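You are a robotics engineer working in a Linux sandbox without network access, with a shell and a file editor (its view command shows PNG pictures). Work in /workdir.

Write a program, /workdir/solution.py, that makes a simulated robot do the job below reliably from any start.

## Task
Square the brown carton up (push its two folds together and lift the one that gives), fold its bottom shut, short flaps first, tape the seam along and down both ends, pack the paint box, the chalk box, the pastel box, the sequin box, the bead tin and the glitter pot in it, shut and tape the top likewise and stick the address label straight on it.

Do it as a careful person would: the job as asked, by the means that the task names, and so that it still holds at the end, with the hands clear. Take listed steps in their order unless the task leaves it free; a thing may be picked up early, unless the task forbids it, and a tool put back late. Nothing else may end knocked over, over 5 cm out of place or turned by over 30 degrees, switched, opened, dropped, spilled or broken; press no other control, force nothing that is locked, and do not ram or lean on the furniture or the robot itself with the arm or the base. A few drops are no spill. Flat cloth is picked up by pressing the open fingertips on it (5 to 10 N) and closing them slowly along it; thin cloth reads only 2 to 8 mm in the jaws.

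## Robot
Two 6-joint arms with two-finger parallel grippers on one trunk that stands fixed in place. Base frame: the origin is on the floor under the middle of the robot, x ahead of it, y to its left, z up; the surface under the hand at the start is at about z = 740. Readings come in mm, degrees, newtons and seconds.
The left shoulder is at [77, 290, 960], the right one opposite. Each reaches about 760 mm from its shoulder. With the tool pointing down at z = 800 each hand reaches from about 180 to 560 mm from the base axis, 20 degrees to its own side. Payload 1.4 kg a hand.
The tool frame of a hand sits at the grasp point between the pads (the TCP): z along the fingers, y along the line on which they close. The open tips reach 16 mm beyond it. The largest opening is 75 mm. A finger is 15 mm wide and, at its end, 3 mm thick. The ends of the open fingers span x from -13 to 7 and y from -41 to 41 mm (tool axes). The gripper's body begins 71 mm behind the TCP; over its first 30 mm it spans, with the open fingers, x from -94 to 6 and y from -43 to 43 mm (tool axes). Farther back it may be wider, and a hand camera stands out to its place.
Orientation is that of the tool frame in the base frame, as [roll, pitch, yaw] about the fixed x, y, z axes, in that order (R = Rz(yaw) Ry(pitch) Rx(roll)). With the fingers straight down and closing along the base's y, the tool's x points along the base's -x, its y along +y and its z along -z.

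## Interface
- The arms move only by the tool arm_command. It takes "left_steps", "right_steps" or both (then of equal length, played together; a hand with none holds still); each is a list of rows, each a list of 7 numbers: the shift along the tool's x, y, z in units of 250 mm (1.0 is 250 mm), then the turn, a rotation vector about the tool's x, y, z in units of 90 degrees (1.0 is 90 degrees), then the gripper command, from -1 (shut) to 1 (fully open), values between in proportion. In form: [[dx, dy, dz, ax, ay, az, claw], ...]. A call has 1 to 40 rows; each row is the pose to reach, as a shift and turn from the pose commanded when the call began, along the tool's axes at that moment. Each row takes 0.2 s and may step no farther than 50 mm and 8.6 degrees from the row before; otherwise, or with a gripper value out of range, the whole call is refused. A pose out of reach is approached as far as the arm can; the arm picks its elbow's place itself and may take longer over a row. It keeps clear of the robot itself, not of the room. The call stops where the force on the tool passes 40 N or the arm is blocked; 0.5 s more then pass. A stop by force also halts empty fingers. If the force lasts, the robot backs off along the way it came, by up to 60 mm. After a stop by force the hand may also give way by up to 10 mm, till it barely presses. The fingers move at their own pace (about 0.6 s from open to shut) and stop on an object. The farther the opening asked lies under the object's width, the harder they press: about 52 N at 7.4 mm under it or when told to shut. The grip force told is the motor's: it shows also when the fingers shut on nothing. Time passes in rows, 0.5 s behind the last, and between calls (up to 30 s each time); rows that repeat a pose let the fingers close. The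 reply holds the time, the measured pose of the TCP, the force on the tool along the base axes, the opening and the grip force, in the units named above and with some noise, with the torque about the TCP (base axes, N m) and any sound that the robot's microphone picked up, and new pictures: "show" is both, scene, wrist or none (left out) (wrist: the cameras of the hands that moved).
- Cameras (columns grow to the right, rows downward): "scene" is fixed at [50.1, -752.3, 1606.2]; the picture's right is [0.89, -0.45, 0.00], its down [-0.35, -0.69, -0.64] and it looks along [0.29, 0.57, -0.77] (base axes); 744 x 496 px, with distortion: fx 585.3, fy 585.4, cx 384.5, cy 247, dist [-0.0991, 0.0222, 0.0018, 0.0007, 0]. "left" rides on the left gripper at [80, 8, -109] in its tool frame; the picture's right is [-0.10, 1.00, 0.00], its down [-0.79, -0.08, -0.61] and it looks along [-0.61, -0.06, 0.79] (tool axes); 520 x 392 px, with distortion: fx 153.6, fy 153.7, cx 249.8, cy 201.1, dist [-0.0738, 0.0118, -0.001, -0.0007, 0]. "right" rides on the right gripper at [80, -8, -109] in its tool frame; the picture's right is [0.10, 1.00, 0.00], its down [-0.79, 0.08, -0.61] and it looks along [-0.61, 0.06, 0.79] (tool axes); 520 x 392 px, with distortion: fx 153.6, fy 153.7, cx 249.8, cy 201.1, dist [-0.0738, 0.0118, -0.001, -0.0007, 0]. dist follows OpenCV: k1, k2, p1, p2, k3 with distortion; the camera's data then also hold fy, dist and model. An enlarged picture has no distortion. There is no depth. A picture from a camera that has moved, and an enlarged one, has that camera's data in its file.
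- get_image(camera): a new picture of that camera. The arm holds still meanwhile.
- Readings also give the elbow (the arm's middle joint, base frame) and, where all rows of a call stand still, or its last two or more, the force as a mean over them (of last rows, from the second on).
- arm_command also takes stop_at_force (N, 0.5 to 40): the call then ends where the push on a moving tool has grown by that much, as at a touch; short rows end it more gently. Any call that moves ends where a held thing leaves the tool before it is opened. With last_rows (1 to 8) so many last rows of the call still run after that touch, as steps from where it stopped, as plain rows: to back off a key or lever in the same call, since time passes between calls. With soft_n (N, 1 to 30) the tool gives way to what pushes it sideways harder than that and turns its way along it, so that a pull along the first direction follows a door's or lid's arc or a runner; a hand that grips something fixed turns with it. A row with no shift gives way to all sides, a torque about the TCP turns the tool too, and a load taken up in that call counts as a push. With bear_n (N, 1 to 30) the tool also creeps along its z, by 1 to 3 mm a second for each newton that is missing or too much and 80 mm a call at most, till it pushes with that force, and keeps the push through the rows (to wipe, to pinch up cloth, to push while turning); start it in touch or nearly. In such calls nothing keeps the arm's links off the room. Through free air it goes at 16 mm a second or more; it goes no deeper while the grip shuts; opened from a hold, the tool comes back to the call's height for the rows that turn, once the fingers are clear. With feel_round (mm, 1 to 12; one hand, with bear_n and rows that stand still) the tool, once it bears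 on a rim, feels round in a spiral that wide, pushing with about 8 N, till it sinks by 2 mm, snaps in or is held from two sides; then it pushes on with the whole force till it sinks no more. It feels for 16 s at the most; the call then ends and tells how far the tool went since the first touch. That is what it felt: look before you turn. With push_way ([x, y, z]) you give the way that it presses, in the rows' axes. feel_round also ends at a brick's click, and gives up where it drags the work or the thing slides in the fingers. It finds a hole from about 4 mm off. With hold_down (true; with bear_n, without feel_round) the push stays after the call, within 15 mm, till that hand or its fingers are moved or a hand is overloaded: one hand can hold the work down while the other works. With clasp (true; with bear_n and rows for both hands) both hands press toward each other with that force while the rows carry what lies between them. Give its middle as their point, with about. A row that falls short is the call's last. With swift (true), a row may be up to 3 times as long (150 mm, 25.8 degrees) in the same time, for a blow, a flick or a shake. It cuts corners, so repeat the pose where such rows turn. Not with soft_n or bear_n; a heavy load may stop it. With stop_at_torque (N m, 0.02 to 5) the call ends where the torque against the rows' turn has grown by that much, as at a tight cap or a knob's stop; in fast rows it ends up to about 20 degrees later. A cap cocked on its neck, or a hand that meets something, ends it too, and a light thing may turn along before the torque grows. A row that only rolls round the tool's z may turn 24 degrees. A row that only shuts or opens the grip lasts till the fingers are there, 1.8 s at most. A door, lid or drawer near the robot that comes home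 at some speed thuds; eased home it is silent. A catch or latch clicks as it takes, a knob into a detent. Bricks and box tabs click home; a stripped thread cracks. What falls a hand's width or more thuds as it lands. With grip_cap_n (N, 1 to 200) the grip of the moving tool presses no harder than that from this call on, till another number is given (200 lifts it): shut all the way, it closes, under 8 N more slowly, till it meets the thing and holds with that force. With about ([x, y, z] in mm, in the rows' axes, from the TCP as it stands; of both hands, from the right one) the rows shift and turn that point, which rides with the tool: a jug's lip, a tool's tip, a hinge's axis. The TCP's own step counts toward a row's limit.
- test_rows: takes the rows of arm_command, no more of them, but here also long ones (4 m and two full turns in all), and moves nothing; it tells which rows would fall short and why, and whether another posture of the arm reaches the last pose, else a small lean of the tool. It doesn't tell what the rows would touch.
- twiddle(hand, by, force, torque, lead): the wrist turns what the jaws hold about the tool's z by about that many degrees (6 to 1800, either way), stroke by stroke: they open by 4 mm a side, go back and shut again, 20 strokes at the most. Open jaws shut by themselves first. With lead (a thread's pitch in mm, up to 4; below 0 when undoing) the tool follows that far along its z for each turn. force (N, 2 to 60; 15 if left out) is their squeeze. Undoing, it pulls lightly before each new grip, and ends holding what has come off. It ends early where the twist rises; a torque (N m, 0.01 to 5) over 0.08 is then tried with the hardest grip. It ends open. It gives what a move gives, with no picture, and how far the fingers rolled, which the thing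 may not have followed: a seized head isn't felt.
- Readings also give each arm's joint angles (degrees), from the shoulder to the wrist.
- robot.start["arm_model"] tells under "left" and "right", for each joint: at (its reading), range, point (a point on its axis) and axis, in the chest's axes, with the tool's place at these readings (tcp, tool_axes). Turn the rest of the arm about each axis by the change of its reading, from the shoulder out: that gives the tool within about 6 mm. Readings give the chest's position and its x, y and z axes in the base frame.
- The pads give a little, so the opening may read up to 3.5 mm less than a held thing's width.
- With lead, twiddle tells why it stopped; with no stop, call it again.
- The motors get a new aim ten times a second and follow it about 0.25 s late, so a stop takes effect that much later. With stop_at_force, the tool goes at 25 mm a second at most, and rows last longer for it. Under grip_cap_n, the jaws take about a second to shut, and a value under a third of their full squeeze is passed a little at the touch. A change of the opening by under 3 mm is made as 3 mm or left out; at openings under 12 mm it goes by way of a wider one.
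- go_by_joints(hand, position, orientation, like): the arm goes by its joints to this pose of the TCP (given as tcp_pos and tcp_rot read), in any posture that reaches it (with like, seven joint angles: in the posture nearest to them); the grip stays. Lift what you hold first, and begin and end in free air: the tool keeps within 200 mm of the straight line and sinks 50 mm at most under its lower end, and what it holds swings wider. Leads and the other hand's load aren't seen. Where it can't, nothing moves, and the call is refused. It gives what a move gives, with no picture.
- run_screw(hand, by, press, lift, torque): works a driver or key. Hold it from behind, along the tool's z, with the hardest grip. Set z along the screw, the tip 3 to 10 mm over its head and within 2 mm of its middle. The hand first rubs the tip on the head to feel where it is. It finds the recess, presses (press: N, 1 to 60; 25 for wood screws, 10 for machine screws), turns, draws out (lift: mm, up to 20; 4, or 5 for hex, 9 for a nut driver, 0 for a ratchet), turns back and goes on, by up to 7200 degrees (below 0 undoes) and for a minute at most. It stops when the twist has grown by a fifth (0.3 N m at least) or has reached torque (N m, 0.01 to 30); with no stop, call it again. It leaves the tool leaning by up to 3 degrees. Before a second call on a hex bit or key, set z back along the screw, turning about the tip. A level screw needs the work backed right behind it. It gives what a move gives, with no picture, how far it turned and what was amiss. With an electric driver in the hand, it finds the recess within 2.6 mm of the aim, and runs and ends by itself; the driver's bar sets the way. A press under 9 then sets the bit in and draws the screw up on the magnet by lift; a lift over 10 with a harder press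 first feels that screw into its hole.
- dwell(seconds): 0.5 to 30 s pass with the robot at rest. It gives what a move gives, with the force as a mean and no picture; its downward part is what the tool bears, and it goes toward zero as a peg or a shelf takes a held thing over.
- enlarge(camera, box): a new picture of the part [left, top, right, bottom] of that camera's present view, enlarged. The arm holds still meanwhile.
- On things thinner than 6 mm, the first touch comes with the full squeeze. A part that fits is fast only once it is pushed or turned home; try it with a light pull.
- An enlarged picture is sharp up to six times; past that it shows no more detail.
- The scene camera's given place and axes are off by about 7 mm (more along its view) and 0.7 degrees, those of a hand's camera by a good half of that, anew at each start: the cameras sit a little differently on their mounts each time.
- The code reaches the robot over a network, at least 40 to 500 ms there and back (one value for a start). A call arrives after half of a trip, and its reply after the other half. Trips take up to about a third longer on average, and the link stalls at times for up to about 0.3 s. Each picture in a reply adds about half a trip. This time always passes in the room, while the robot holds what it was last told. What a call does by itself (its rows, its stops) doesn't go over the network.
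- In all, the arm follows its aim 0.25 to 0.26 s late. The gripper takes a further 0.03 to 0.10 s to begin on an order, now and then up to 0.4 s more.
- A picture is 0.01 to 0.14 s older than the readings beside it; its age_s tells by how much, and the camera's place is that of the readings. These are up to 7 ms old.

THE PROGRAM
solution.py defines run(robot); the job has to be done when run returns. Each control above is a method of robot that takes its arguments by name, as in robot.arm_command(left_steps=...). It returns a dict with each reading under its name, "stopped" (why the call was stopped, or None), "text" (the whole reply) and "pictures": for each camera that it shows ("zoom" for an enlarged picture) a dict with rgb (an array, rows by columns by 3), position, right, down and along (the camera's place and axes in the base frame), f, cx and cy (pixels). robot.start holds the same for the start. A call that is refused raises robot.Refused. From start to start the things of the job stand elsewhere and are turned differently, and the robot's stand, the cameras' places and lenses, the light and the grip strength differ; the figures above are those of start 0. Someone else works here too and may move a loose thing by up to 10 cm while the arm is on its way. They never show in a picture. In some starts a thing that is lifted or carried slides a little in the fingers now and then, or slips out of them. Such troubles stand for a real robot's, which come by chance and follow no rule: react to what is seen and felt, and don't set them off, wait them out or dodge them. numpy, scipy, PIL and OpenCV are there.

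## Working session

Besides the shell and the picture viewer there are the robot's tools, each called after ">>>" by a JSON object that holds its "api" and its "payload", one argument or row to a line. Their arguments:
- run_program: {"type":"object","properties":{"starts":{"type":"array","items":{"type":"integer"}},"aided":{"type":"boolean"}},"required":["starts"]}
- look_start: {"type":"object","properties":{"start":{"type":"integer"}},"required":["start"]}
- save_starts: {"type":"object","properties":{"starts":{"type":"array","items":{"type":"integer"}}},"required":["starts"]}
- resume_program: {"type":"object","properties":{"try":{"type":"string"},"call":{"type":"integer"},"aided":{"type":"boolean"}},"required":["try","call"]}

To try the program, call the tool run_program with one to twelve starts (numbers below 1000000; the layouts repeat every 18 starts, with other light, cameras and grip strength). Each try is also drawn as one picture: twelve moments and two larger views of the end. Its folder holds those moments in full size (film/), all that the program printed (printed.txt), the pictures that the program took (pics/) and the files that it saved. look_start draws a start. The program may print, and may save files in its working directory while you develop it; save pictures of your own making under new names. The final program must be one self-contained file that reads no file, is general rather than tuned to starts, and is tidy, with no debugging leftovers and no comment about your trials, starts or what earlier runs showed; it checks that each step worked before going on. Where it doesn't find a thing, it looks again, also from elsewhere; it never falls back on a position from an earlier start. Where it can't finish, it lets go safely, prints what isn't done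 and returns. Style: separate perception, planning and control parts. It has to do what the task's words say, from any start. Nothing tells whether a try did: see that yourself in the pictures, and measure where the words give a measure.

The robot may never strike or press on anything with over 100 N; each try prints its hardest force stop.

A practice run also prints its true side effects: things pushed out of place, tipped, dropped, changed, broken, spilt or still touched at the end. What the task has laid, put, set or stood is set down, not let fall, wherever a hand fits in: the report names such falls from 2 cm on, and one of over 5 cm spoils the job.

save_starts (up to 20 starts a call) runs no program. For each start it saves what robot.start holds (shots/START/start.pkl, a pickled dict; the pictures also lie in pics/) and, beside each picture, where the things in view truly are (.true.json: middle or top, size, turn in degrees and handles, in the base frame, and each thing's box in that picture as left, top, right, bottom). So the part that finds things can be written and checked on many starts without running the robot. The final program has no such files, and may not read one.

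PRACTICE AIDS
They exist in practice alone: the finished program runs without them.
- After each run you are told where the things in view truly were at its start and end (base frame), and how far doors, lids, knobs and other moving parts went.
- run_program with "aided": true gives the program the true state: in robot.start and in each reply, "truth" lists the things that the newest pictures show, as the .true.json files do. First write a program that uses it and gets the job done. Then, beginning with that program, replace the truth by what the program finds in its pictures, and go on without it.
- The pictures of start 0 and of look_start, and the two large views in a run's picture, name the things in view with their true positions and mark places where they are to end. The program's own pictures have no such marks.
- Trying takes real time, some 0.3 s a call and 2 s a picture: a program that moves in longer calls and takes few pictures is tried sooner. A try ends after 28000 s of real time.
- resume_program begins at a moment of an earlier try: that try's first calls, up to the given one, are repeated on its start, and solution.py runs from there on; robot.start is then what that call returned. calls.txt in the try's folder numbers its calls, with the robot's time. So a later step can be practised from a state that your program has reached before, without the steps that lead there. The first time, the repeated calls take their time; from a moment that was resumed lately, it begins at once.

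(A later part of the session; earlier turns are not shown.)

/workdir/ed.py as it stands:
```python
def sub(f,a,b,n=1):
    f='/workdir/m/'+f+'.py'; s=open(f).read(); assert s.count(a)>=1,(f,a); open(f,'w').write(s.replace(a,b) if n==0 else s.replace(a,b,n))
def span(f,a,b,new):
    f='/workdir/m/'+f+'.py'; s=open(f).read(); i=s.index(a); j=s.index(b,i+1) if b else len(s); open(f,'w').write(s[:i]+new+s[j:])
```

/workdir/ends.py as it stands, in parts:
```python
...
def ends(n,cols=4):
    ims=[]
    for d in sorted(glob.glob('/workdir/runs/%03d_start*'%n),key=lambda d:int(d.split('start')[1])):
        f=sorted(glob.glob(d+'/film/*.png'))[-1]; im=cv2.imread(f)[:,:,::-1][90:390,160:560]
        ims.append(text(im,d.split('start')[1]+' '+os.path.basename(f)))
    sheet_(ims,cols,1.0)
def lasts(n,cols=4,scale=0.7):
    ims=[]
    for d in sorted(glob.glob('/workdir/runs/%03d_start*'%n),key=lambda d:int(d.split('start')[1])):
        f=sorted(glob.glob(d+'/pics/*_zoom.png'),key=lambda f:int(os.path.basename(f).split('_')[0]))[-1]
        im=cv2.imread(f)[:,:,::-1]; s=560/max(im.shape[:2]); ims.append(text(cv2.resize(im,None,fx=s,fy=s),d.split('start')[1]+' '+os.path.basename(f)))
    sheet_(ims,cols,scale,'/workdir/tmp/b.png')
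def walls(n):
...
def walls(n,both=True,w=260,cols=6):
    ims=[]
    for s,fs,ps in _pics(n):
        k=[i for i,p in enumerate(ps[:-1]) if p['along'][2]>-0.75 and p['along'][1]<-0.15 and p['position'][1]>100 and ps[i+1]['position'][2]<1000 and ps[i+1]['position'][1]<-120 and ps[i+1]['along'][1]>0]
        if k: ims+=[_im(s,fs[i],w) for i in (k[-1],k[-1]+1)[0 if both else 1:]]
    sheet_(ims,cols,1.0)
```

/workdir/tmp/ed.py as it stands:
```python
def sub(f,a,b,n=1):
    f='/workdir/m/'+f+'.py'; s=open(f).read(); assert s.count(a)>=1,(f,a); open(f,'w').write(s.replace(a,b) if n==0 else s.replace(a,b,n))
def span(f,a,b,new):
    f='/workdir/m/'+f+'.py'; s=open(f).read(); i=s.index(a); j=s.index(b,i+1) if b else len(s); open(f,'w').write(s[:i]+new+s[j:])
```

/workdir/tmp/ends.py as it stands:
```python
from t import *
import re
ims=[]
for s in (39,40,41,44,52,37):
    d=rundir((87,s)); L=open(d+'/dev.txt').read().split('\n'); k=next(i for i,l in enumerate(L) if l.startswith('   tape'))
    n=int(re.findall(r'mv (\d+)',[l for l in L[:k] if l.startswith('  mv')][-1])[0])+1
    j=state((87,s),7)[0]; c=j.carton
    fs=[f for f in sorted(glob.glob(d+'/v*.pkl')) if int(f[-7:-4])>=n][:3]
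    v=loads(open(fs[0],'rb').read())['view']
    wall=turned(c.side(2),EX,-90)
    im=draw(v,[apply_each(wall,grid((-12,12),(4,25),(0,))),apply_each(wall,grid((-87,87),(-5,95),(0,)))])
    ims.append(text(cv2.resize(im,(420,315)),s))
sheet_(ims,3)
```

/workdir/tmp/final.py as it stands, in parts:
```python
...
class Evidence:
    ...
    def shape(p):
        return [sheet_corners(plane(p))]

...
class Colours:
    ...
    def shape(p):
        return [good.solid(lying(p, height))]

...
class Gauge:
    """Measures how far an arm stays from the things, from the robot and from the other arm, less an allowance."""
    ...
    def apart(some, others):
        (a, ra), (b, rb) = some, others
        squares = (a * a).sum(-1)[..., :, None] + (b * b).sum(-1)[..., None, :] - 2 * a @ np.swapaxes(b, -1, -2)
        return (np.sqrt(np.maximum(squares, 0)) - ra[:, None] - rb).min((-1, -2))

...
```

```bash
cd /workdir; ls; sed -n 1,140p m/e_plan.py; cat tmp/c6.py
```

```text
L
S
T
__pycache__
b
build.sh
dev.py
dry.py
dry2.py
ed.py
embed.py
ends.py
exp
final
id
ideal.py
m
m_091
m_092
m_094
m_095
m_096
m_099
m_wrap
mk
mont.py
opt.py
pics
py
pz.py
replay.py
runs
shots
show
solution.py
src
start0
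states2.py
t.py
tmp
tools.py
ugly.py
wrapl.py
# ========================================================================================================= planning
class Path(namedtuple('Path', 'poses wrenches')):
    """Tool poses, each with the force and torque (N m, about the TCP) that the tool is to exert there."""

    @classmethod
    def through(cls, poses, force=(0, 0, 0), at=FINGERTIP):
        poses = np.reshape(poses, (-1, 4, 4))
        force = np.broadcast_to(np.asarray(force, float), (len(poses), 3))
        return cls(poses, np.hstack([force, np.cross(rotate(poses, at), force) / 1000]))

    def then(self, other):
        return Path(np.concatenate([self.poses, other.poses]), np.concatenate([self.wrenches, other.wrenches]))

    def part(self, first, last=None):
        return Path(self.poses[first:last], self.wrenches[first:last])

    def divided(self, counts):
        """The same path with each leg cut into so many steps."""
        legs = [(k, np.arange(1, n + 1) / n) for k, n in enumerate(counts)]
        poses = [between(*self.poses[k:k + 2], share) for k, share in legs]
        wrenches = [self.wrenches[k] + np.outer(share, self.wrenches[k + 1] - self.wrenches[k]) for k, share in legs]
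        return self.part(0, 1).then(Path(np.concatenate(poses), np.concatenate(wrenches)))


Load = namedtuple('Load', 'balls centre weight width')  # what a hand holds, in its tool frame
NO_LOAD = Load(np.zeros((0, 4)), np.zeros(3), 0.0, 0.0)


class Gauge:
    """Measures how far an arm stays from the things, from the robot and from the other arm, less an allowance."""

    def __init__(self, hand, carried, boxes, other, touching):
        self.hand, self.carried, self.boxes, self.other = hand, carried, boxes, other
        self.first = TIP_BALLS if touching else 0

    def __call__(self, q):
        centres, radii = arm_balls(self.hand, q, self.carried)
        near = centres[..., self.first:, :]
        padded = radii[self.first:] + np.minimum(0.04 * norm(near - centres[..., :1, :]), 12)
        low, high = near.reshape(-1, 3).min(0), near.reshape(-1, 3).max(0)
        free = near[..., 2] - TABLE
        for box in self.boxes:
            corners = box.corners().reshape(-1, 3)
            if np.all(corners.min(0) < high + 80) and np.all(corners.max(0) > low - 80):
                free = np.minimum(free, box.distance(near))
        for box in TRUNK_BOXES:
            free[..., :-UPPER_ARM_BALLS] = np.minimum(free[..., :-UPPER_ARM_BALLS],
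                                                      box.distance(near[..., :-UPPER_ARM_BALLS, :]) - 12)
        free = (free - padded).min(-1)
        n, m = len(self.carried), FOREARM_BALLS + UPPER_ARM_BALLS - 2
        own = self.apart((centres[..., :n, :], radii[:n]), (centres[..., -m:, :], radii[-m:]))
        free = np.minimum(free, own - 8)
        return free if self.other is None else np.minimum(free, self.from_other(q))

    def from_other(self, q):
        return self.apart(arm_balls(self.hand, q, self.carried), self.other) - 20

    @staticmethod
    def apart(some, others):
        (a, ra), (b, rb) = some, others
        squares = (a * a).sum(-1)[..., :, None] + (b * b).sum(-1)[..., None, :] - 2 * a @ np.swapaxes(b, -1, -2)
        return (np.sqrt(np.maximum(squares, 0)) - ra[:, None] - rb).min((-1, -2))


class Planner:
    """Finds tool poses, and ways between them, that the arms reach without touching anything."""
    ROOM = 4.0  # degrees to be left to the joints' ends

    def __init__(self, arms):
        self.arms, self.calibration, self.obstacles, self.edges = arms, Calibration(), {}, None

    def boxes(self, without):
        return [box for name, some in self.obstacles.items() if name not in without for box in some]

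    def gauge(self, hand, opening=None, touching=False, without=(), boxes=(), other=True):
        """`other`: the other arm as it stands (True), not at all (None), or at all of given tool poses."""
        arm, second = self.arms[hand], self.arms[OTHER[hand]]
        if other is not None:
            poses = second.goal[None] if other is True else other
            centres, radii = arm_balls(second.hand, inverse(second.hand, poses)[0], second.balls())
            other = centres.reshape(-1, 3), np.tile(radii, len(poses))
        return Gauge(hand, arm.balls(opening, loaded=not touching), list(boxes) + self.boxes(without), other, touching)

    def reach(self, hand, poses):
        """The margin that these poses leave to the joints' ends and to the robot's body."""
        q, room = inverse(hand, poses)
        return min(room.min() - self.ROOM,
                   self.gauge(hand, 0, touching=True, without=self.obstacles, other=None)(q).min())

    def choose(self, gauge, build, centre, spread, cost=None, rounds=5):
        """The parameters near `centre` whose poses, build(parameters)[:, waypoint], are easiest; and their margin."""
        centre, spread = np.asarray(centre, float), np.asarray(spread, float)

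        def margins(tried):
            poses = build(tried)
            q, room = inverse(gauge.hand, poses)
            return room.min(-1) - self.ROOM, gauge(q).min(-1), poses

        def merit(tried):
            room, free, poses = margins(tried)
            ease = sum(4 * np.minimum(m, 0) + 6 * np.tanh(np.maximum(m, 0) / 8) for m in (room, free))
            return ease - (((tried - centre) / spread) ** 2).sum(-1) - (cost(poses) if cost else 0)

        best, _ = search(merit, centre, spread, rounds)
        return best, min(float(m[0]) for m in margins(best[None])[:2])

    def solve(self, gauge, build, centre, spread, what, cost=None, least=-3.0):
        """The easiest parameters and their poses; raises Trouble if even they leave too little room."""
        for widen in (1, 2):
            best, margin = self.choose(gauge, build, centre, widen * np.asarray(spread, float), cost,
                                       3 + widen * len(centre) // 2)
            if margin >= least:
                return best, build(best[None])[0]
        raise NoRoom(f'the {gauge.hand} arm has no room to {what}')

    def viewpoint(self, hand, points, sight, spread=(20, 10, 40, 50), gauge=None):
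        """A tool pose from which the camera sees these points; `sight`: heading, downward pitch, distance, roll."""
        gauge = gauge or self.gauge(hand)
        middle = (points.min(0) + points.max(0)) / 2

        def build(p):
            axes = tool_axes(p[:, [0, 1, 3]])
            return pose(middle - p[:, 2:3] * axes[..., 2], axes @ rot(EY, p[:, 4]))[:, None] @ pose(-eye_of(hand))

        def hidden(poses):
            T = poses[:, 0]
            rays = apply_each(inv(T), points) - eye_of(hand)
            outside = (np.abs(heading(rays[..., [2, 0]]) + 38) > 49) | (np.abs(heading(rays[..., [2, 1]])) > 50)
            blocked = covered(rays, gauge.carried[:-CAMERA_BALLS, :3] - eye_of(hand), gauge.carried[:-CAMERA_BALLS, 3])
            to_the_eye = apply(T, eye_of(hand))[:, None] - points
            sight_lines = points + np.linspace(0.1, 0.7, 7)[:, None, None, None] * to_the_eye
            blocked |= (TRUNK_BOXES[0].distance(sight_lines.reshape(-1, 3)).reshape(sight_lines.shape[:3]) < 5).any(0)
            if gauge.other is not None:
                blocked |= covered(rays, apply_each(inv(T), gauge.other[0]) - eye_of(hand), gauge.other[1])
            return 30 * (outside | blocked).mean(-1)

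        def stretched(poses):
            q, room = self.calibration.readings(hand, poses[:, 0])
            return np.maximum(38 - q[:, 2], 0) + 2 * np.maximum(2 - room, 0)

from replay import *
import resource, t as _t, tracemalloc
def rss():
print('imported',rss())
for n in ('calibrate','see_tube','see_gun','see_label','search_goods'):
    def wrap_(n,f=getattr(Bench,n)):
        def g(self,*a):
            t0=time.time(); r=f(self,*a); print(n,'rss,peak MB',rss(),'%.1fs'%(time.time()-t0),flush=True); return r
        setattr(Bench,n,g)
    wrap_(n)
R,j=rebuilt('099_start136')
print({g.name:flat_place(f).round() for g,f in j.goods.items()}, R.k, len(R.files))
```

```bash
cd /workdir; sed -n 140,260p m/e_plan.py; grep -n "def search" -A25 m/*.py | head -60; grep -n "other=" m/*.py; grep -n "def make_room" -A60 m/h_job.py; cat replay.py
```

```text
        best, margin = self.choose(gauge, build, (*sight, 8), (*spread, 10),
                                   lambda poses: hidden(poses) + stretched(poses))
        if margin < -2:
            raise Trouble('no place to look from')
        return build(best[None])[0, 0]

    def route(self, hand, goal, gauge=None):
        """Tool poses that lead the hand to `goal`, straight in the joints or by way of two postures; or None."""
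        gauge = gauge or self.gauge(hand)
        ends = np.stack([self.arms[hand].goal, goal])
        q_ends, rooms = inverse(hand, ends)
        free_ends, random = gauge(q_ends), np.random.default_rng(1)
        share = np.linspace(0, 1, 11)[1:, None]
        for attempt in range(10):
            if attempt == 0:
                vias = between_postures(q_ends, vec(1, 2)[None] / 3)
            else:
                back = backed(ends, random.uniform(0, 30 * attempt, (50, 2)))
                scatter = random.normal(0, 12 * attempt, (50, 2, 3))
                moved = shifted(back, scatter + EZ * random.uniform(0, 60 + 30 * attempt, (50, 2, 1)))
                vias = inverse(hand, moved)[0]
                vias += (vias[:, ::-1] - vias) * random.uniform(0, 0.6, (50, 2, 6)) * (random.random((50, 2, 1)) < 0.5)
                vias = np.clip(vias, JOINT_RANGE[:, 0] + 8, JOINT_RANGE[:, 1] - 8)
            first, last = (np.broadcast_to(end, vias[:, :1].shape) for end in q_ends)
            stops = np.concatenate([first, vias, last], 1)
            q = (stops[:, :-1, None] + share * np.diff(stops, axis=1)[:, :, None]).reshape(len(stops), -1, 6)
            distances, angles = gap(forward(hand, q)[..., None, :, :], ends)
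            wanted = 32 - 2 * attempt
            needed = np.minimum(wanted, (free_ends - 1.5 + wanted / 130 * (distances + angles)).min(-1))
            good = np.all((gauge(q) >= needed) & (joint_room(q) >= min(self.ROOM, *rooms) - 1), -1)
            if good.any():
                lengths = np.abs(np.diff(stops, axis=1) * (2, 2, 2, 1, 1, 0.5)).max(-1).sum(-1)
                return forward(hand, paced(hand, stops[np.argmin(np.where(good, lengths, np.inf))]))
        return None

    def way_out(self, hand):
        """The freest of some short straight ways from where the hand is."""
        tool = self.arms[hand].tool
        level = vec(cos(np.arange(0, 360, 60)), sin(np.arange(0, 360, 60)), 0)
        directions = unit(np.vstack([EZ, -tool[:3, 2], EZ - tool[:3, 2], level + EZ, level + 0.2 * EZ]))
        ways = shifted(tool, directions[:, None] * vec(15, 35, 70)[:, None])
        q, room = inverse(hand, ways)
        free = np.minimum(self.gauge(hand)(q), 25) + 3 * np.minimum(room, 0)
        return ways[np.argmax(free.sum(-1) + 10 * directions[:, 2])]


def covered(rays, centres, radii):
    """Which of the rays from the origin meet a ball before their end."""
    along = unit(rays) @ np.swapaxes(centres, -1, -2)
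    inside = (centres * centres).sum(-1)[..., None, :] - along ** 2 < radii ** 2
    return np.any(inside & (along > 0) & (along < norm(rays)[..., None]), -1)


def between_postures(q, share):
    return q[0] + share[..., None] * (q[1] - q[0])


def paced(hand, stops, step=32.0, turn=6.5):
    """Postures along the straight lines between these, a row apart."""
    q = np.concatenate([between_postures(stops[k:k + 2], np.linspace(0, 1, 30)) for k in range(len(stops) - 1)])
    poses = forward(hand, q)
    distances, angles = gap(poses[:-1], poses[1:])
    rows = np.r_[0, np.cumsum(np.maximum(distances / step, angles / turn) + 1e-6)]
    marks = np.linspace(0, rows[-1], int(rows[-1]) + 2)[1:]
    return np.stack([np.interp(marks, rows, joint) for joint in q.T], -1)


m/a_geo.py:164:def search(merit, centre, spread, rounds=5, count=160, seed=0):
m/a_geo.py-165-    """Cross-entropy search for the parameters of highest merit; gives them and their merit."""
m/a_geo.py-166-    random = np.random.default_rng(seed)
m/a_geo.py-167-    best, scatter = np.asarray(centre, float), np.diag(spread).astype(float)
m/a_geo.py-168-    mean = best
m/a_geo.py-169-    for _ in range(rounds):
m/a_geo.py-170-        tried = np.vstack([best, mean, mean + random.standard_normal((count, len(scatter))) @ scatter])
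m/a_geo.py-171-        merits = merit(tried)
m/a_geo.py-172-        order = np.argsort(-merits)[:count // 8]
m/a_geo.py-173-        best, mean = tried[order[0]], tried[order].mean(0)
m/a_geo.py-174-        scatter = np.vstack([0.85 * (tried[order] - mean) / np.sqrt(len(order)), 0.4 * scatter])
m/a_geo.py-175-    return best, merits[order[0]]
m/a_geo.py-176-
m/a_geo.py-177-
--
m/g_job.py:246:    def search_goods(self, goods):
m/g_job.py-247-        """Finds these goods roughly, anywhere on the table's left."""
m/g_job.py-248-        views, area = [], grid((190, 470, 750), (80, 300, 540), (TABLE,))
m/g_job.py-249-        for attempt in range(self.ATTEMPTS):
m/g_job.py-250-            views.append(self.view_from_above('left', spread_out(area, 1 + 0.5 * (attempt > 1)), 440, attempt))
m/g_job.py-251-            found = {good: find_good(views, good, hiders=self.hiders('carton') + [sheet_corners(self.sheet)])
m/g_job.py-252-                     for good in goods if attempt}
m/g_job.py-253-            for good in [good for good in found if found[good].agreement >= 0.28 - 0.03 * attempt
m/g_job.py-254-                         and found[good].shown > 0.6]:
m/g_job.py-255-                self.set_good(good, found[good].value)
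m/g_job.py-256-                goods = [other for other in goods if other != good]
m/g_job.py-257-            if not goods:
m/g_job.py-258-                return
m/g_job.py-259-        raise Trouble(f'the {goods[0].name} was not found')
m/g_job.py-260-
m/g_job.py-261-    def see_good(self, good):
m/g_job.py-262-        for attempt in range(self.ATTEMPTS):
m/g_job.py-263-            guess = self.goods[good]
m/g_job.py-264-            view = self.view_from_above('left', drum(guess, 110, 0, 30), 260, attempt)
m/g_job.py-265-            found = find_good([view], good, guess, 110, self.hiders('carton'))
m/g_job.py-266-            if found.agreement >= 0.33 and found.shown > 0.85:
m/g_job.py-267-                return self.set_good(good, found.value)
m/g_job.py-268-            self.search_goods([good])
m/g_job.py-269-        raise Trouble(f'the {good.name} was not seen well')
m/g_job.py-270-
m/g_job.py-271-    def is_in_carton(self, good):
m/e_plan.py:75:    def gauge(self, hand, opening=None, touching=False, without=(), boxes=(), other=True):
m/e_plan.py:88:                   self.gauge(hand, 0, touching=True, without=self.obstacles, other=None)(q).min())
m/e_plan2.py:72:    gauge = planner.gauge('left', 0, touching=True, boxes=risen.boxes(), other=None)
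m/e_plan2.py:90:    gauge = planner.gauge('right', 0, touching=True, without=['carton'], other=None)
m/e_plan2.py:116:    gauge = planner.gauge('right', opening, touching=True, without=['carton'], other=None)
m/e_plan2.py:141:    gauge = planner.gauge(hand, 0, touching=True, without=['carton'], boxes=carton_at(frames, rolls), other=None)
m/e_plan2.py:168:                          boxes=carton.wall_boxes() + others + [carton.flap_box(k, angles)], other=None)
m/e_plan2.py:173:def plan_pinch(planner, hand, moving, k, along, other=None):
m/e_plan2.py:179:    gauge = planner.gauge(hand, 40, touching=True, without=['carton'], boxes=moving.boxes(), other=other)
m/e_plan2.py:228:                          other=None)
m/e_plan2.py:233:def plan_press(planner, hand, frame, points, angles, other=None, without=()):
m/e_plan2.py:237:    gauge = planner.gauge(hand, 0, touching=True, without=without, other=other)
m/e_plan2.py:283:    best, margin = planner.choose(planner.gauge('right', 50, touching=True, without=['gun'], other=None), build, (0,),
m/e_plan2.py:296:    gauge = planner.gauge('right', 50, touching=True, without=['gun', 'carton'], other=None)
m/e_plan2.py:379:        gauge = planner.gauge('left', across + 14, touching=True, without=[good.name, 'packed'], other=None)
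m/e_plan2.py:395:    gauge = planner.gauge('left', pick.width + 7, other=None)
m/e_plan2.py:453:        gauge = planner.gauge('right', 30, touching=True, without=['feeder'], other=None)
71:    def make_room(self):
72-        """Moves the gun out of the right hand's way, or the tube to a better place; tells if neither was needed."""
73-        cramped = squaring_room(self.planner, self.tube.frame).min() < (0 if self.tube.shear < FLAT else -20)
74-        goal = plan_tube_place(self.planner, self.tube) if cramped else self.tube.frame
75-        room = [Box.spanning(goal, (-70, -LENGTH / 2 - WIDTH - 35, 0), (70, 0, 100))]
76-        room += Tube(goal, 2).boxes() if cramped else []
77-        if any((box.distance(apply_each(self.gun, GUN_BALLS[:, :3])) < GUN_BALLS[:, 3]).any() for box in room):
78-            self.reach_gun()
79-            self.move_gun(room + self.tube.boxes())
80-        elif cramped:
81-            self.drag(plan_tube_drag(self.planner, self.tube, goal), WIDTH * sin(self.tube.shear))
82-            self.set_tube(Tube(goal, self.tube.shear / 2))
83-        else:
84-            return True
85-        return False
86-
87-    def break_open(self, offset, force):
88-        """Pushes the two folds together and lifts the right one as it gives. `offset` raises the right tips."""
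89-        left, right, across = self.arms['left'], self.arms['right'], self.tube.frame[:3, 1]
90-        stop, low_stop = (plan_stop(self.planner, self.tube, upright) for upright in (self.tube.shear < FLAT, False))
91-        lift, forces = plan_lift(self.planner, self.tube, force)
92-
93-        def squeeze(tool, push):
94-            holding = low_stop[1] if tool[2, 3] > TABLE + 150 else stop[1]
95-            resisting = -min(8 + push @ across, 20) * EZ - max(push @ across - 7, 0) * across
96-            self.move({'left': Path.through(holding, resisting),
97-                       'right': Path.through(tool, push)}, step=6, turn=3, hold=2)
98-            return apply(tool, FINGERTIP) - right.tip
99-
100-        self.go('left', stop[0], 0)
101-        self.go('right', lift[0], 0)
102-        self.move({'left': raised(stop[1], 12), 'right': raised(lift[1], 12)}, step=12)
103-        self.move({'left': Path.through(stop[1], -5 * EZ), 'right': Path.through(lift[1], -4 * EZ)}, step=3, hold=2)
104-        arc, trim = raised(lift[2:], right.tip[2] - TABLE + offset), 0
105-        for _ in range(3):
106-            trim += 0.7 * (squeeze(shifted(arc[0], trim * EZ - 10 * across), 0 * across)[2] - trim)
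107-        arc = shifted(arc, -across * (across @ squeeze(raised(arc[0], trim), 4 * across)))
108-        reached = next((k for k in range(len(arc)) if norm(squeeze(raised(arc[k], trim / (1 + k)), forces[k])) > 25),
109-                       len(arc) - 1)
110-        say('   spans', reached, norm(left.tip - right.tip))
111-        if reached > 7 and norm(left.tip - right.tip) < LENGTH + WIDTH - 38:
112-            self.rig.wait(3)
113-            self.move({'right': shifted(arc[reached:7:-1], 8 * (EZ - across))}, step=8)
114-            self.set_tube(self.tube._replace(shear=45))
115-        else:
116-            for tool in arc[reached::-2]:
117-                squeeze(tool, 5 * across)
118-        self.move({'left': raised(left.goal, 4), 'right': shifted(right.goal, -20 * across)}, step=6)
119-        self.move({'left': low_stop[2], 'right': raised(right.goal, 50)}, step=12)
120-
121-    def push_over(self, shear, seconds):
122-        """Leans the tube well past square and holds it there, since it springs back."""
123-        shears = np.r_[np.linspace(min(self.tube.shear, 90) - 6, 96, 5), STOP_UNTIL, 114, 124, shear]
124-        stop = plan_stop(self.planner, self.tube, False)
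125-        push, forces = plan_shear(self.planner, self.tube, shears, FULL_OPENING)
126-        self.go('left', stop[0], 0)
127-        self.go('right', push[0], FULL_OPENING)
128-        self.move({'left': raised(stop[1], 12), 'right': push[1]}, step=12)
129-        self.move({'left': Path.through(stop[1], -4 * EZ)}, step=3, hold=1)
130-        self.move({'right': Path.through(push[2:8], forces[2:8])}, step=10, hold=2)
131-        self.move({'left': stop[2]}, step=15)
# offline: rebuilds a Job from the pictures that a final build saved
from t import *
def say(*a): print(*a)
import t as _t; _t.say=lambda *a:None; _t._d=lambda *a:None
def picture(f):
    p=json.load(open(f[:-3]+'json')); p['rgb']=cv2.imread(f)[:,:,::-1].copy(); return p
class Replay:
    n=0; fresh={}
    class Refused(Exception): pass
    def __init__(s,run):
        s.dir='/workdir/runs/%s/pics/'%run; s.files=sorted(glob.glob(s.dir+'*_zoom.png'),key=s.num); s.k=0
        s.start=pickle.load(open('/workdir/shots/%s/start.pkl'%run.split('start')[1],'rb')); s.T={}; s.o={'left':75,'right':75}
        for h in s.o: s.T[h]=pose(s.start[h+'_tcp_pos'],Rotation.from_euler('xyz',s.start[h+'_tcp_rot'],degrees=True).as_matrix())
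    @staticmethod
    def num(f): return int(os.path.basename(f).split('_')[0])
    def seek(s,n): s.k=[s.num(f) for f in s.files].index(n)
    def r(s):
        d=dict(stopped=None,text='t: 0',t=0)
        for h,T in s.T.items(): d.update({h+'_tcp_pos':T[:3,3],h+'_tcp_rot':Rotation.from_matrix(T[:3,:3]).as_euler('xyz',degrees=True),h+'_wrist_force':[0,0,0],h+'_opening':s.o[h]})
        return d
    def arm_command(s,**k):
        for h in s.T:
            if h+'_steps' in k:
                w=np.array(k[h+'_steps']); s.T[h]=s.T[h]@pose(w[-1,:3]*250,from_rotvec(w[-1,3:6]*90)); s.o[h]=37.5*(w[-1,6]+1)
        return s.r()
    def go_by_joints(s,**k): return s.r()
    dwell=go_by_joints
    def enlarge(s,camera,box):
        f=s.files[s.k]; s.k+=1; p=picture(f); s.last=s.num(f); s.miss=norm(place_of(s.T[camera]@s.job.rig.lenses[camera].mount)-p['position'])
        if s.miss>25: print('  pic',s.last,camera,'planned view differs by %.0f'%s.miss)
        return dict(pictures=dict(zoom=p))
def rebuilt(run):
    R=Replay(run); j=R.job=Job(R); look=j.rig.look
    def synced(hand,points):
        p=picture(R.files[R.k]); a=j.arms[hand]; old=a.tool
        a.tool=j.rig.calibration.tool(hand,inverse(hand,camera_pose(p)@inv(j.rig.lenses[hand].mount))[0]); v=look(hand,points); a.tool=old; R.views.append(v); return v
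    R.views=[]; j.rig.look=synced
    j.calibrate(); j.survey(); return R,j
```

```bash
cd /workdir; grep -n "def run\b\|def run(" -A40 m/*.py | head -90; grep -n "def arm_balls" -A25 m/*.py; grep -n "def distance" -A14 m/*.py; grep -n "^def covered" -A12 m/*.py; tail -8 runs/099_start136/calls.txt
```

```text
m/h_job.py:631:def run(robot):
m/h_job.py-632-    job, undone = Job(robot), []
m/h_job.py-633-    for name, step in job.steps():
m/h_job.py-634-        if set(undone) - {TIDYING} or not job.attempt(name, step):
m/h_job.py-635-            undone.append(name)
m/h_job.py-636-    job.attempt('take the hands clear', job.stand_back)
m/h_job.py-637-    print('Not done: ' + '; '.join(undone) if undone else 'The carton is packed, taped and labelled.')
m/b_body.py:124:def arm_balls(hand, q, carried):
m/b_body.py-125-    """Centres and radii of balls: those that ride with the tool, then the wrist motor's, forearm's and upper arm's."""
m/b_body.py-126-    frames = link_frames(hand, q)
m/b_body.py-127-    root, elbow, wrist = (place_of(frames[k])[..., None, :] for k in (1, 2, 3))
m/b_body.py-128-    fore = wrist + (elbow - wrist) * np.linspace(0, 1, FOREARM_BALLS)[:, None]
m/b_body.py-129-    upper = elbow + (root - elbow) * np.linspace(0.25, 1, UPPER_ARM_BALLS)[:, None]
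m/b_body.py-130-    riding, motor = apply_each(frames[-1], carried[:, :3]), apply_each(frames[4], WRIST_MOTOR)
m/b_body.py-131-    centres = np.concatenate([riding, motor, fore, upper], -2)
m/b_body.py-132-    return centres, np.r_[carried[:, 3], [32.0] * len(WRIST_MOTOR), [45.0] * (FOREARM_BALLS + UPPER_ARM_BALLS)]
m/b_body.py-133-
m/b_body.py-134-
m/b_body.py-135-class Calibration:
m/b_body.py-136-    """How the true poses of tools and cameras differ from what the motors read.
m/b_body.py-137-
m/b_body.py-138-    For each arm: the joints' offsets, the error left at the TCP in a usual posture, the base's tilt,
m/b_body.py-139-    and the camera's shift and turn.
m/b_body.py-140-    """
m/b_body.py-141-    SPREAD = np.tile([1, 0.7, 0.7, 3, 1.2, 2.5] + [5, 5, 4] + [0.5, 0.5] + [2.5] * 3 + [0.3] * 3, 2)
m/b_body.py-142-    USUAL = vec(20, 20, 95, 65, 90, 20)
m/b_body.py-143-
m/b_body.py-144-    def __init__(self, values=np.zeros(len(SPREAD))):
m/b_body.py-145-        self.values, self.offsets, self.bases, self.mounts = values, {}, {}, {}
m/b_body.py-146-        for hand, v in zip(HANDS, values.reshape(2, -1)):
m/b_body.py-147-            read, true = (pose(place_of(forward(hand, self.USUAL + offsets))) for offsets in (0, v[:6]))
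m/b_body.py-148-            self.offsets[hand] = v[:6]
m/b_body.py-149-            self.bases[hand] = read @ pose(v[6:9], from_rotvec((*v[9:11], 0))) @ inv(true)
m/a_geo.py:156:    def distance(self, points):
m/a_geo.py-157-        d = np.abs((points - place_of(self.frame)[..., None, :]) @ self.frame[..., :3, :3]) - self.half
m/a_geo.py-158-        return norm(np.maximum(d, 0)) + np.minimum(d.max(-1), 0)
m/a_geo.py-159-
m/a_geo.py-160-    def corners(self):
m/a_geo.py-161-        return apply_each(self.frame, self.half * list(itertools.product((-1, 1), repeat=3)))
m/a_geo.py-162-
m/a_geo.py-163-
m/a_geo.py-164-def search(merit, centre, spread, rounds=5, count=160, seed=0):
m/a_geo.py-165-    """Cross-entropy search for the parameters of highest merit; gives them and their merit."""
m/a_geo.py-166-    random = np.random.default_rng(seed)
m/a_geo.py-167-    best, scatter = np.asarray(centre, float), np.diag(spread).astype(float)
m/a_geo.py-168-    mean = best
m/a_geo.py-169-    for _ in range(rounds):
m/a_geo.py-170-        tried = np.vstack([best, mean, mean + random.standard_normal((count, len(scatter))) @ scatter])
m/e_plan.py:187:def covered(rays, centres, radii):
m/e_plan.py-188-    """Which of the rays from the origin meet a ball before their end."""
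m/e_plan.py-189-    along = unit(rays) @ np.swapaxes(centres, -1, -2)
m/e_plan.py-190-    inside = (centres * centres).sum(-1)[..., None, :] - along ** 2 < radii ** 2
m/e_plan.py-191-    return np.any(inside & (along > 0) & (along < norm(rays)[..., None]), -1)
m/e_plan.py-192-
m/e_plan.py-193-
m/e_plan.py-194-def between_postures(q, share):
m/e_plan.py-195-    return q[0] + share[..., None] * (q[1] - q[0])
m/e_plan.py-196-
m/e_plan.py-197-
m/e_plan.py-198-def paced(hand, stops, step=32.0, turn=6.5):
m/e_plan.py-199-    """Postures along the straight lines between these, a row apart."""
55 113.6 s arm_command
56 113.7 s enlarge
57 116.7 s arm_command
58 116.8 s enlarge
59 131.4 s arm_command
60 131.5 s enlarge
61 135.1 s arm_command
62 135.3 s enlarge
```

```bash
cd /workdir; ./py - <<'E'
from ed import *
sub('e_plan','''    def apart(some, others):
        (a, ra), (b, rb) = some, others
        squares = (a * a).sum(-1)[..., :, None] + (b * b).sum(-1)[..., None, :] - 2 * a @ np.swapaxes(b, -1, -2)
        return (np.sqrt(np.maximum(squares, 0)) - ra[:, None] - rb).min((-1, -2))
''','''    def apart(some, others, batch=12):
        """The least gap between two sets of balls; the others are taken a batch at a time, to spare memory."""
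        (a, ra), least = some, np.inf
        own_squares = (a * a).sum(-1)[..., :, None]
        for k in range(0, len(others[1]), batch):
            b, rb = others[0][..., k:k + batch, :], others[1][k:k + batch]
            squares = own_squares + (b * b).sum(-1)[..., None, :] - 2 * a @ np.swapaxes(b, -1, -2)
            least = np.minimum(least, (np.sqrt(np.maximum(squares, 0)) - ra[:, None] - rb).min((-1, -2)))
        return least
''')
E
cat > tmp/c8.py <<'E'
from t import *
def old(some, others):
    (a, ra), (b, rb) = some, others
    squares = (a * a).sum(-1)[..., :, None] + (b * b).sum(-1)[..., None, :] - 2 * a @ np.swapaxes(b, -1, -2)
    return (np.sqrt(np.maximum(squares, 0)) - ra[:, None] - rb).min((-1, -2))
r=np.random.default_rng(0)
for sa,sb in (((162,3,44,3),(308,3)),((162,14,33,3),(162,14,7,3)),((44,3),(44,3)),((5,44,3),(5,61,3)),((44,3),(49,3))):
    A=(r.normal(0,200,sa),r.uniform(3,40,sa[-2])); B=(r.normal(300,200,sb),r.uniform(3,40,sb[-2]))
    x,y=old(A,B),Gauge.apart(A,B); print(np.shape(x),np.shape(y),type(x),type(y),np.abs(x-y).max())
E
./py - < tmp/c8.py; timeout 200 ./py - < tmp/c7.py 2>&1 | grep -v squaring_room | head -12; grep -n "apart(" m/*.py; head -40 dry2.py
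```

```text
(162, 3) (162, 3) <class 'numpy.ndarray'> <class 'numpy.ndarray'> 0.0
(162, 14) (162, 14) <class 'numpy.ndarray'> <class 'numpy.ndarray'> 0.0
() () <class 'numpy.float64'> <class 'numpy.float64'> 0.0
(5,) (5,) <class 'numpy.ndarray'> <class 'numpy.ndarray'> 0.0
() () <class 'numpy.float64'> <class 'numpy.float64'> 0.0
survey [125, 152]
[('calibrate', <bound method Bench.calibrate of <t.Job object at 0x7f1f8b3c8590>>), ('find the things', <bound method Bench.survey of <t.Job object at 0x7f1f8b3c8590>>), ('square the carton up', <bound method Job.square_up of <t.Job object at 0x7f1f8b3c8590>>)]
apart (162, 1, 33, 3) (162, 1, 7, 3) 0 MB [125, 152]
apart (162, 1, 44, 3) (44, 3) 3 MB [125, 152]
  pic 79 right planned view differs by 59
plan_tube_place [134, 154] 0.6s
apart (162, 14, 33, 3) (162, 14, 7, 3) 4 MB [137, 154]
plan_press [128, 154] 0.5s
apart (162, 14, 44, 3) (308, 3) 246 MB [142, 154]
plan_press [134, 164] 2.9s
plan_tube_drag [134, 164] 3.4s
Traceback (most recent call last):
m/e_plan.py:51:        own = self.apart((centres[..., :n, :], radii[:n]), (centres[..., -m:, :], radii[-m:]))
m/e_plan.py:56:        return self.apart(arm_balls(self.hand, q, self.carried), self.other) - 20
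m/e_plan.py:59:    def apart(some, others, batch=12):
import sys, os, pickle, numpy as np, json
os.makedirs('/workdir/tmp/dry',exist_ok=True); src=open('/workdir/solution.py').read(); os.chdir('/workdir/tmp/dry'); os.system('rm -f v*.pkl')
G={'__name__':'solution'}; exec(compile(src,'solution.py','exec'),G); globals().update({k:G[k] for k in 'pose inverse Rotation from_rotvec inv gap camera_pose'.split()})
class Fake:
    class Refused(Exception): pass
    def __init__(s,n):
        s.start=pickle.load(open(f'/workdir/shots/{n}/start.pkl','rb')); s.T={}; s.o={'left':75,'right':75}; s.m={}
        for h in s.o: s.T[h]=pose(s.start[h+'_tcp_pos'],Rotation.from_euler('xyz',s.start[h+'_tcp_rot'],degrees=True).as_matrix()); s.m[h]=inv(s.T[h])@camera_pose(s.start['pictures'][h])
        s.truth=json.load(open(f'/workdir/shots/{n}/pics/000_scene.true.json'))['things']
        if G['RESUME']:
            job,_,t=G['loads'](G['zlib'].decompress(G['base64'].b64decode(G['RESUME'][1]))); s.truth=list(t.values())
            for h,a in job.rig.arms.items(): s.T[h]=a.sent; s.o[h]=a.opening
    def r(s):
        d=dict(stopped=None,text='t: 0',t=0)
        for h,T in s.T.items():
            d.update({h+'_tcp_pos':T[:3,3],h+'_tcp_rot':Rotation.from_matrix(T[:3,:3]).as_euler('xyz',degrees=True),h+'_wrist_force':[0,0,0],h+'_opening':s.o[h],h+'_grasp_force':0,h+'_ft_torque':[0,0,0]})
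        return d
    def arm_command(s,**k):
        for h in s.T:
            if h+'_steps' in k:
                w=np.array(k[h+'_steps']); P=pose(w[:,:3]*250,from_rotvec(w[:,3:6]*90)); d,a=gap(np.concatenate([pose()[None],P[:-1]]),P)
                if d.max()>50 or a.max()>8.6 or len(w)>40: print('ROW TOO LONG',d.max(),a.max(),len(w))
                s.T[h]=s.T[h]@P[-1]; s.o[h]=37.5*(w[-1,6]+1)
        return s.r()
    def go_by_joints(s,hand,position,orientation,**k):
        s.T[hand]=pose(position,Rotation.from_euler('xyz',orientation,degrees=True).as_matrix()); return s.r()
    def enlarge(s,camera,box=None):
        p=dict(s.start['pictures'][camera])
        if camera!='scene':
            C=s.T[camera]@s.m[camera]; p.update(position=C[:3,3],right=C[:3,0],down=C[:3,1],along=C[:3,2])
        return dict(pictures={'zoom':p,camera:p},truth=s.truth,text='')
    get_image=enlarge
    def __getattr__(s,n): return lambda **k:s.r()
G['run'](Fake(int(sys.argv[1])))
os.system('cat dev.txt')
```

```bash
cd /workdir; ./final; cp solution.py tmp/final_100.py; cp -r m m_100; ./py - <<'E'
from ends import *
import shutil
lasts(99); 
walls(99); shutil.copy('tmp/a.png','tmp/c.png')
ends(99)
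E
```

```text
2916
14:11:43
```

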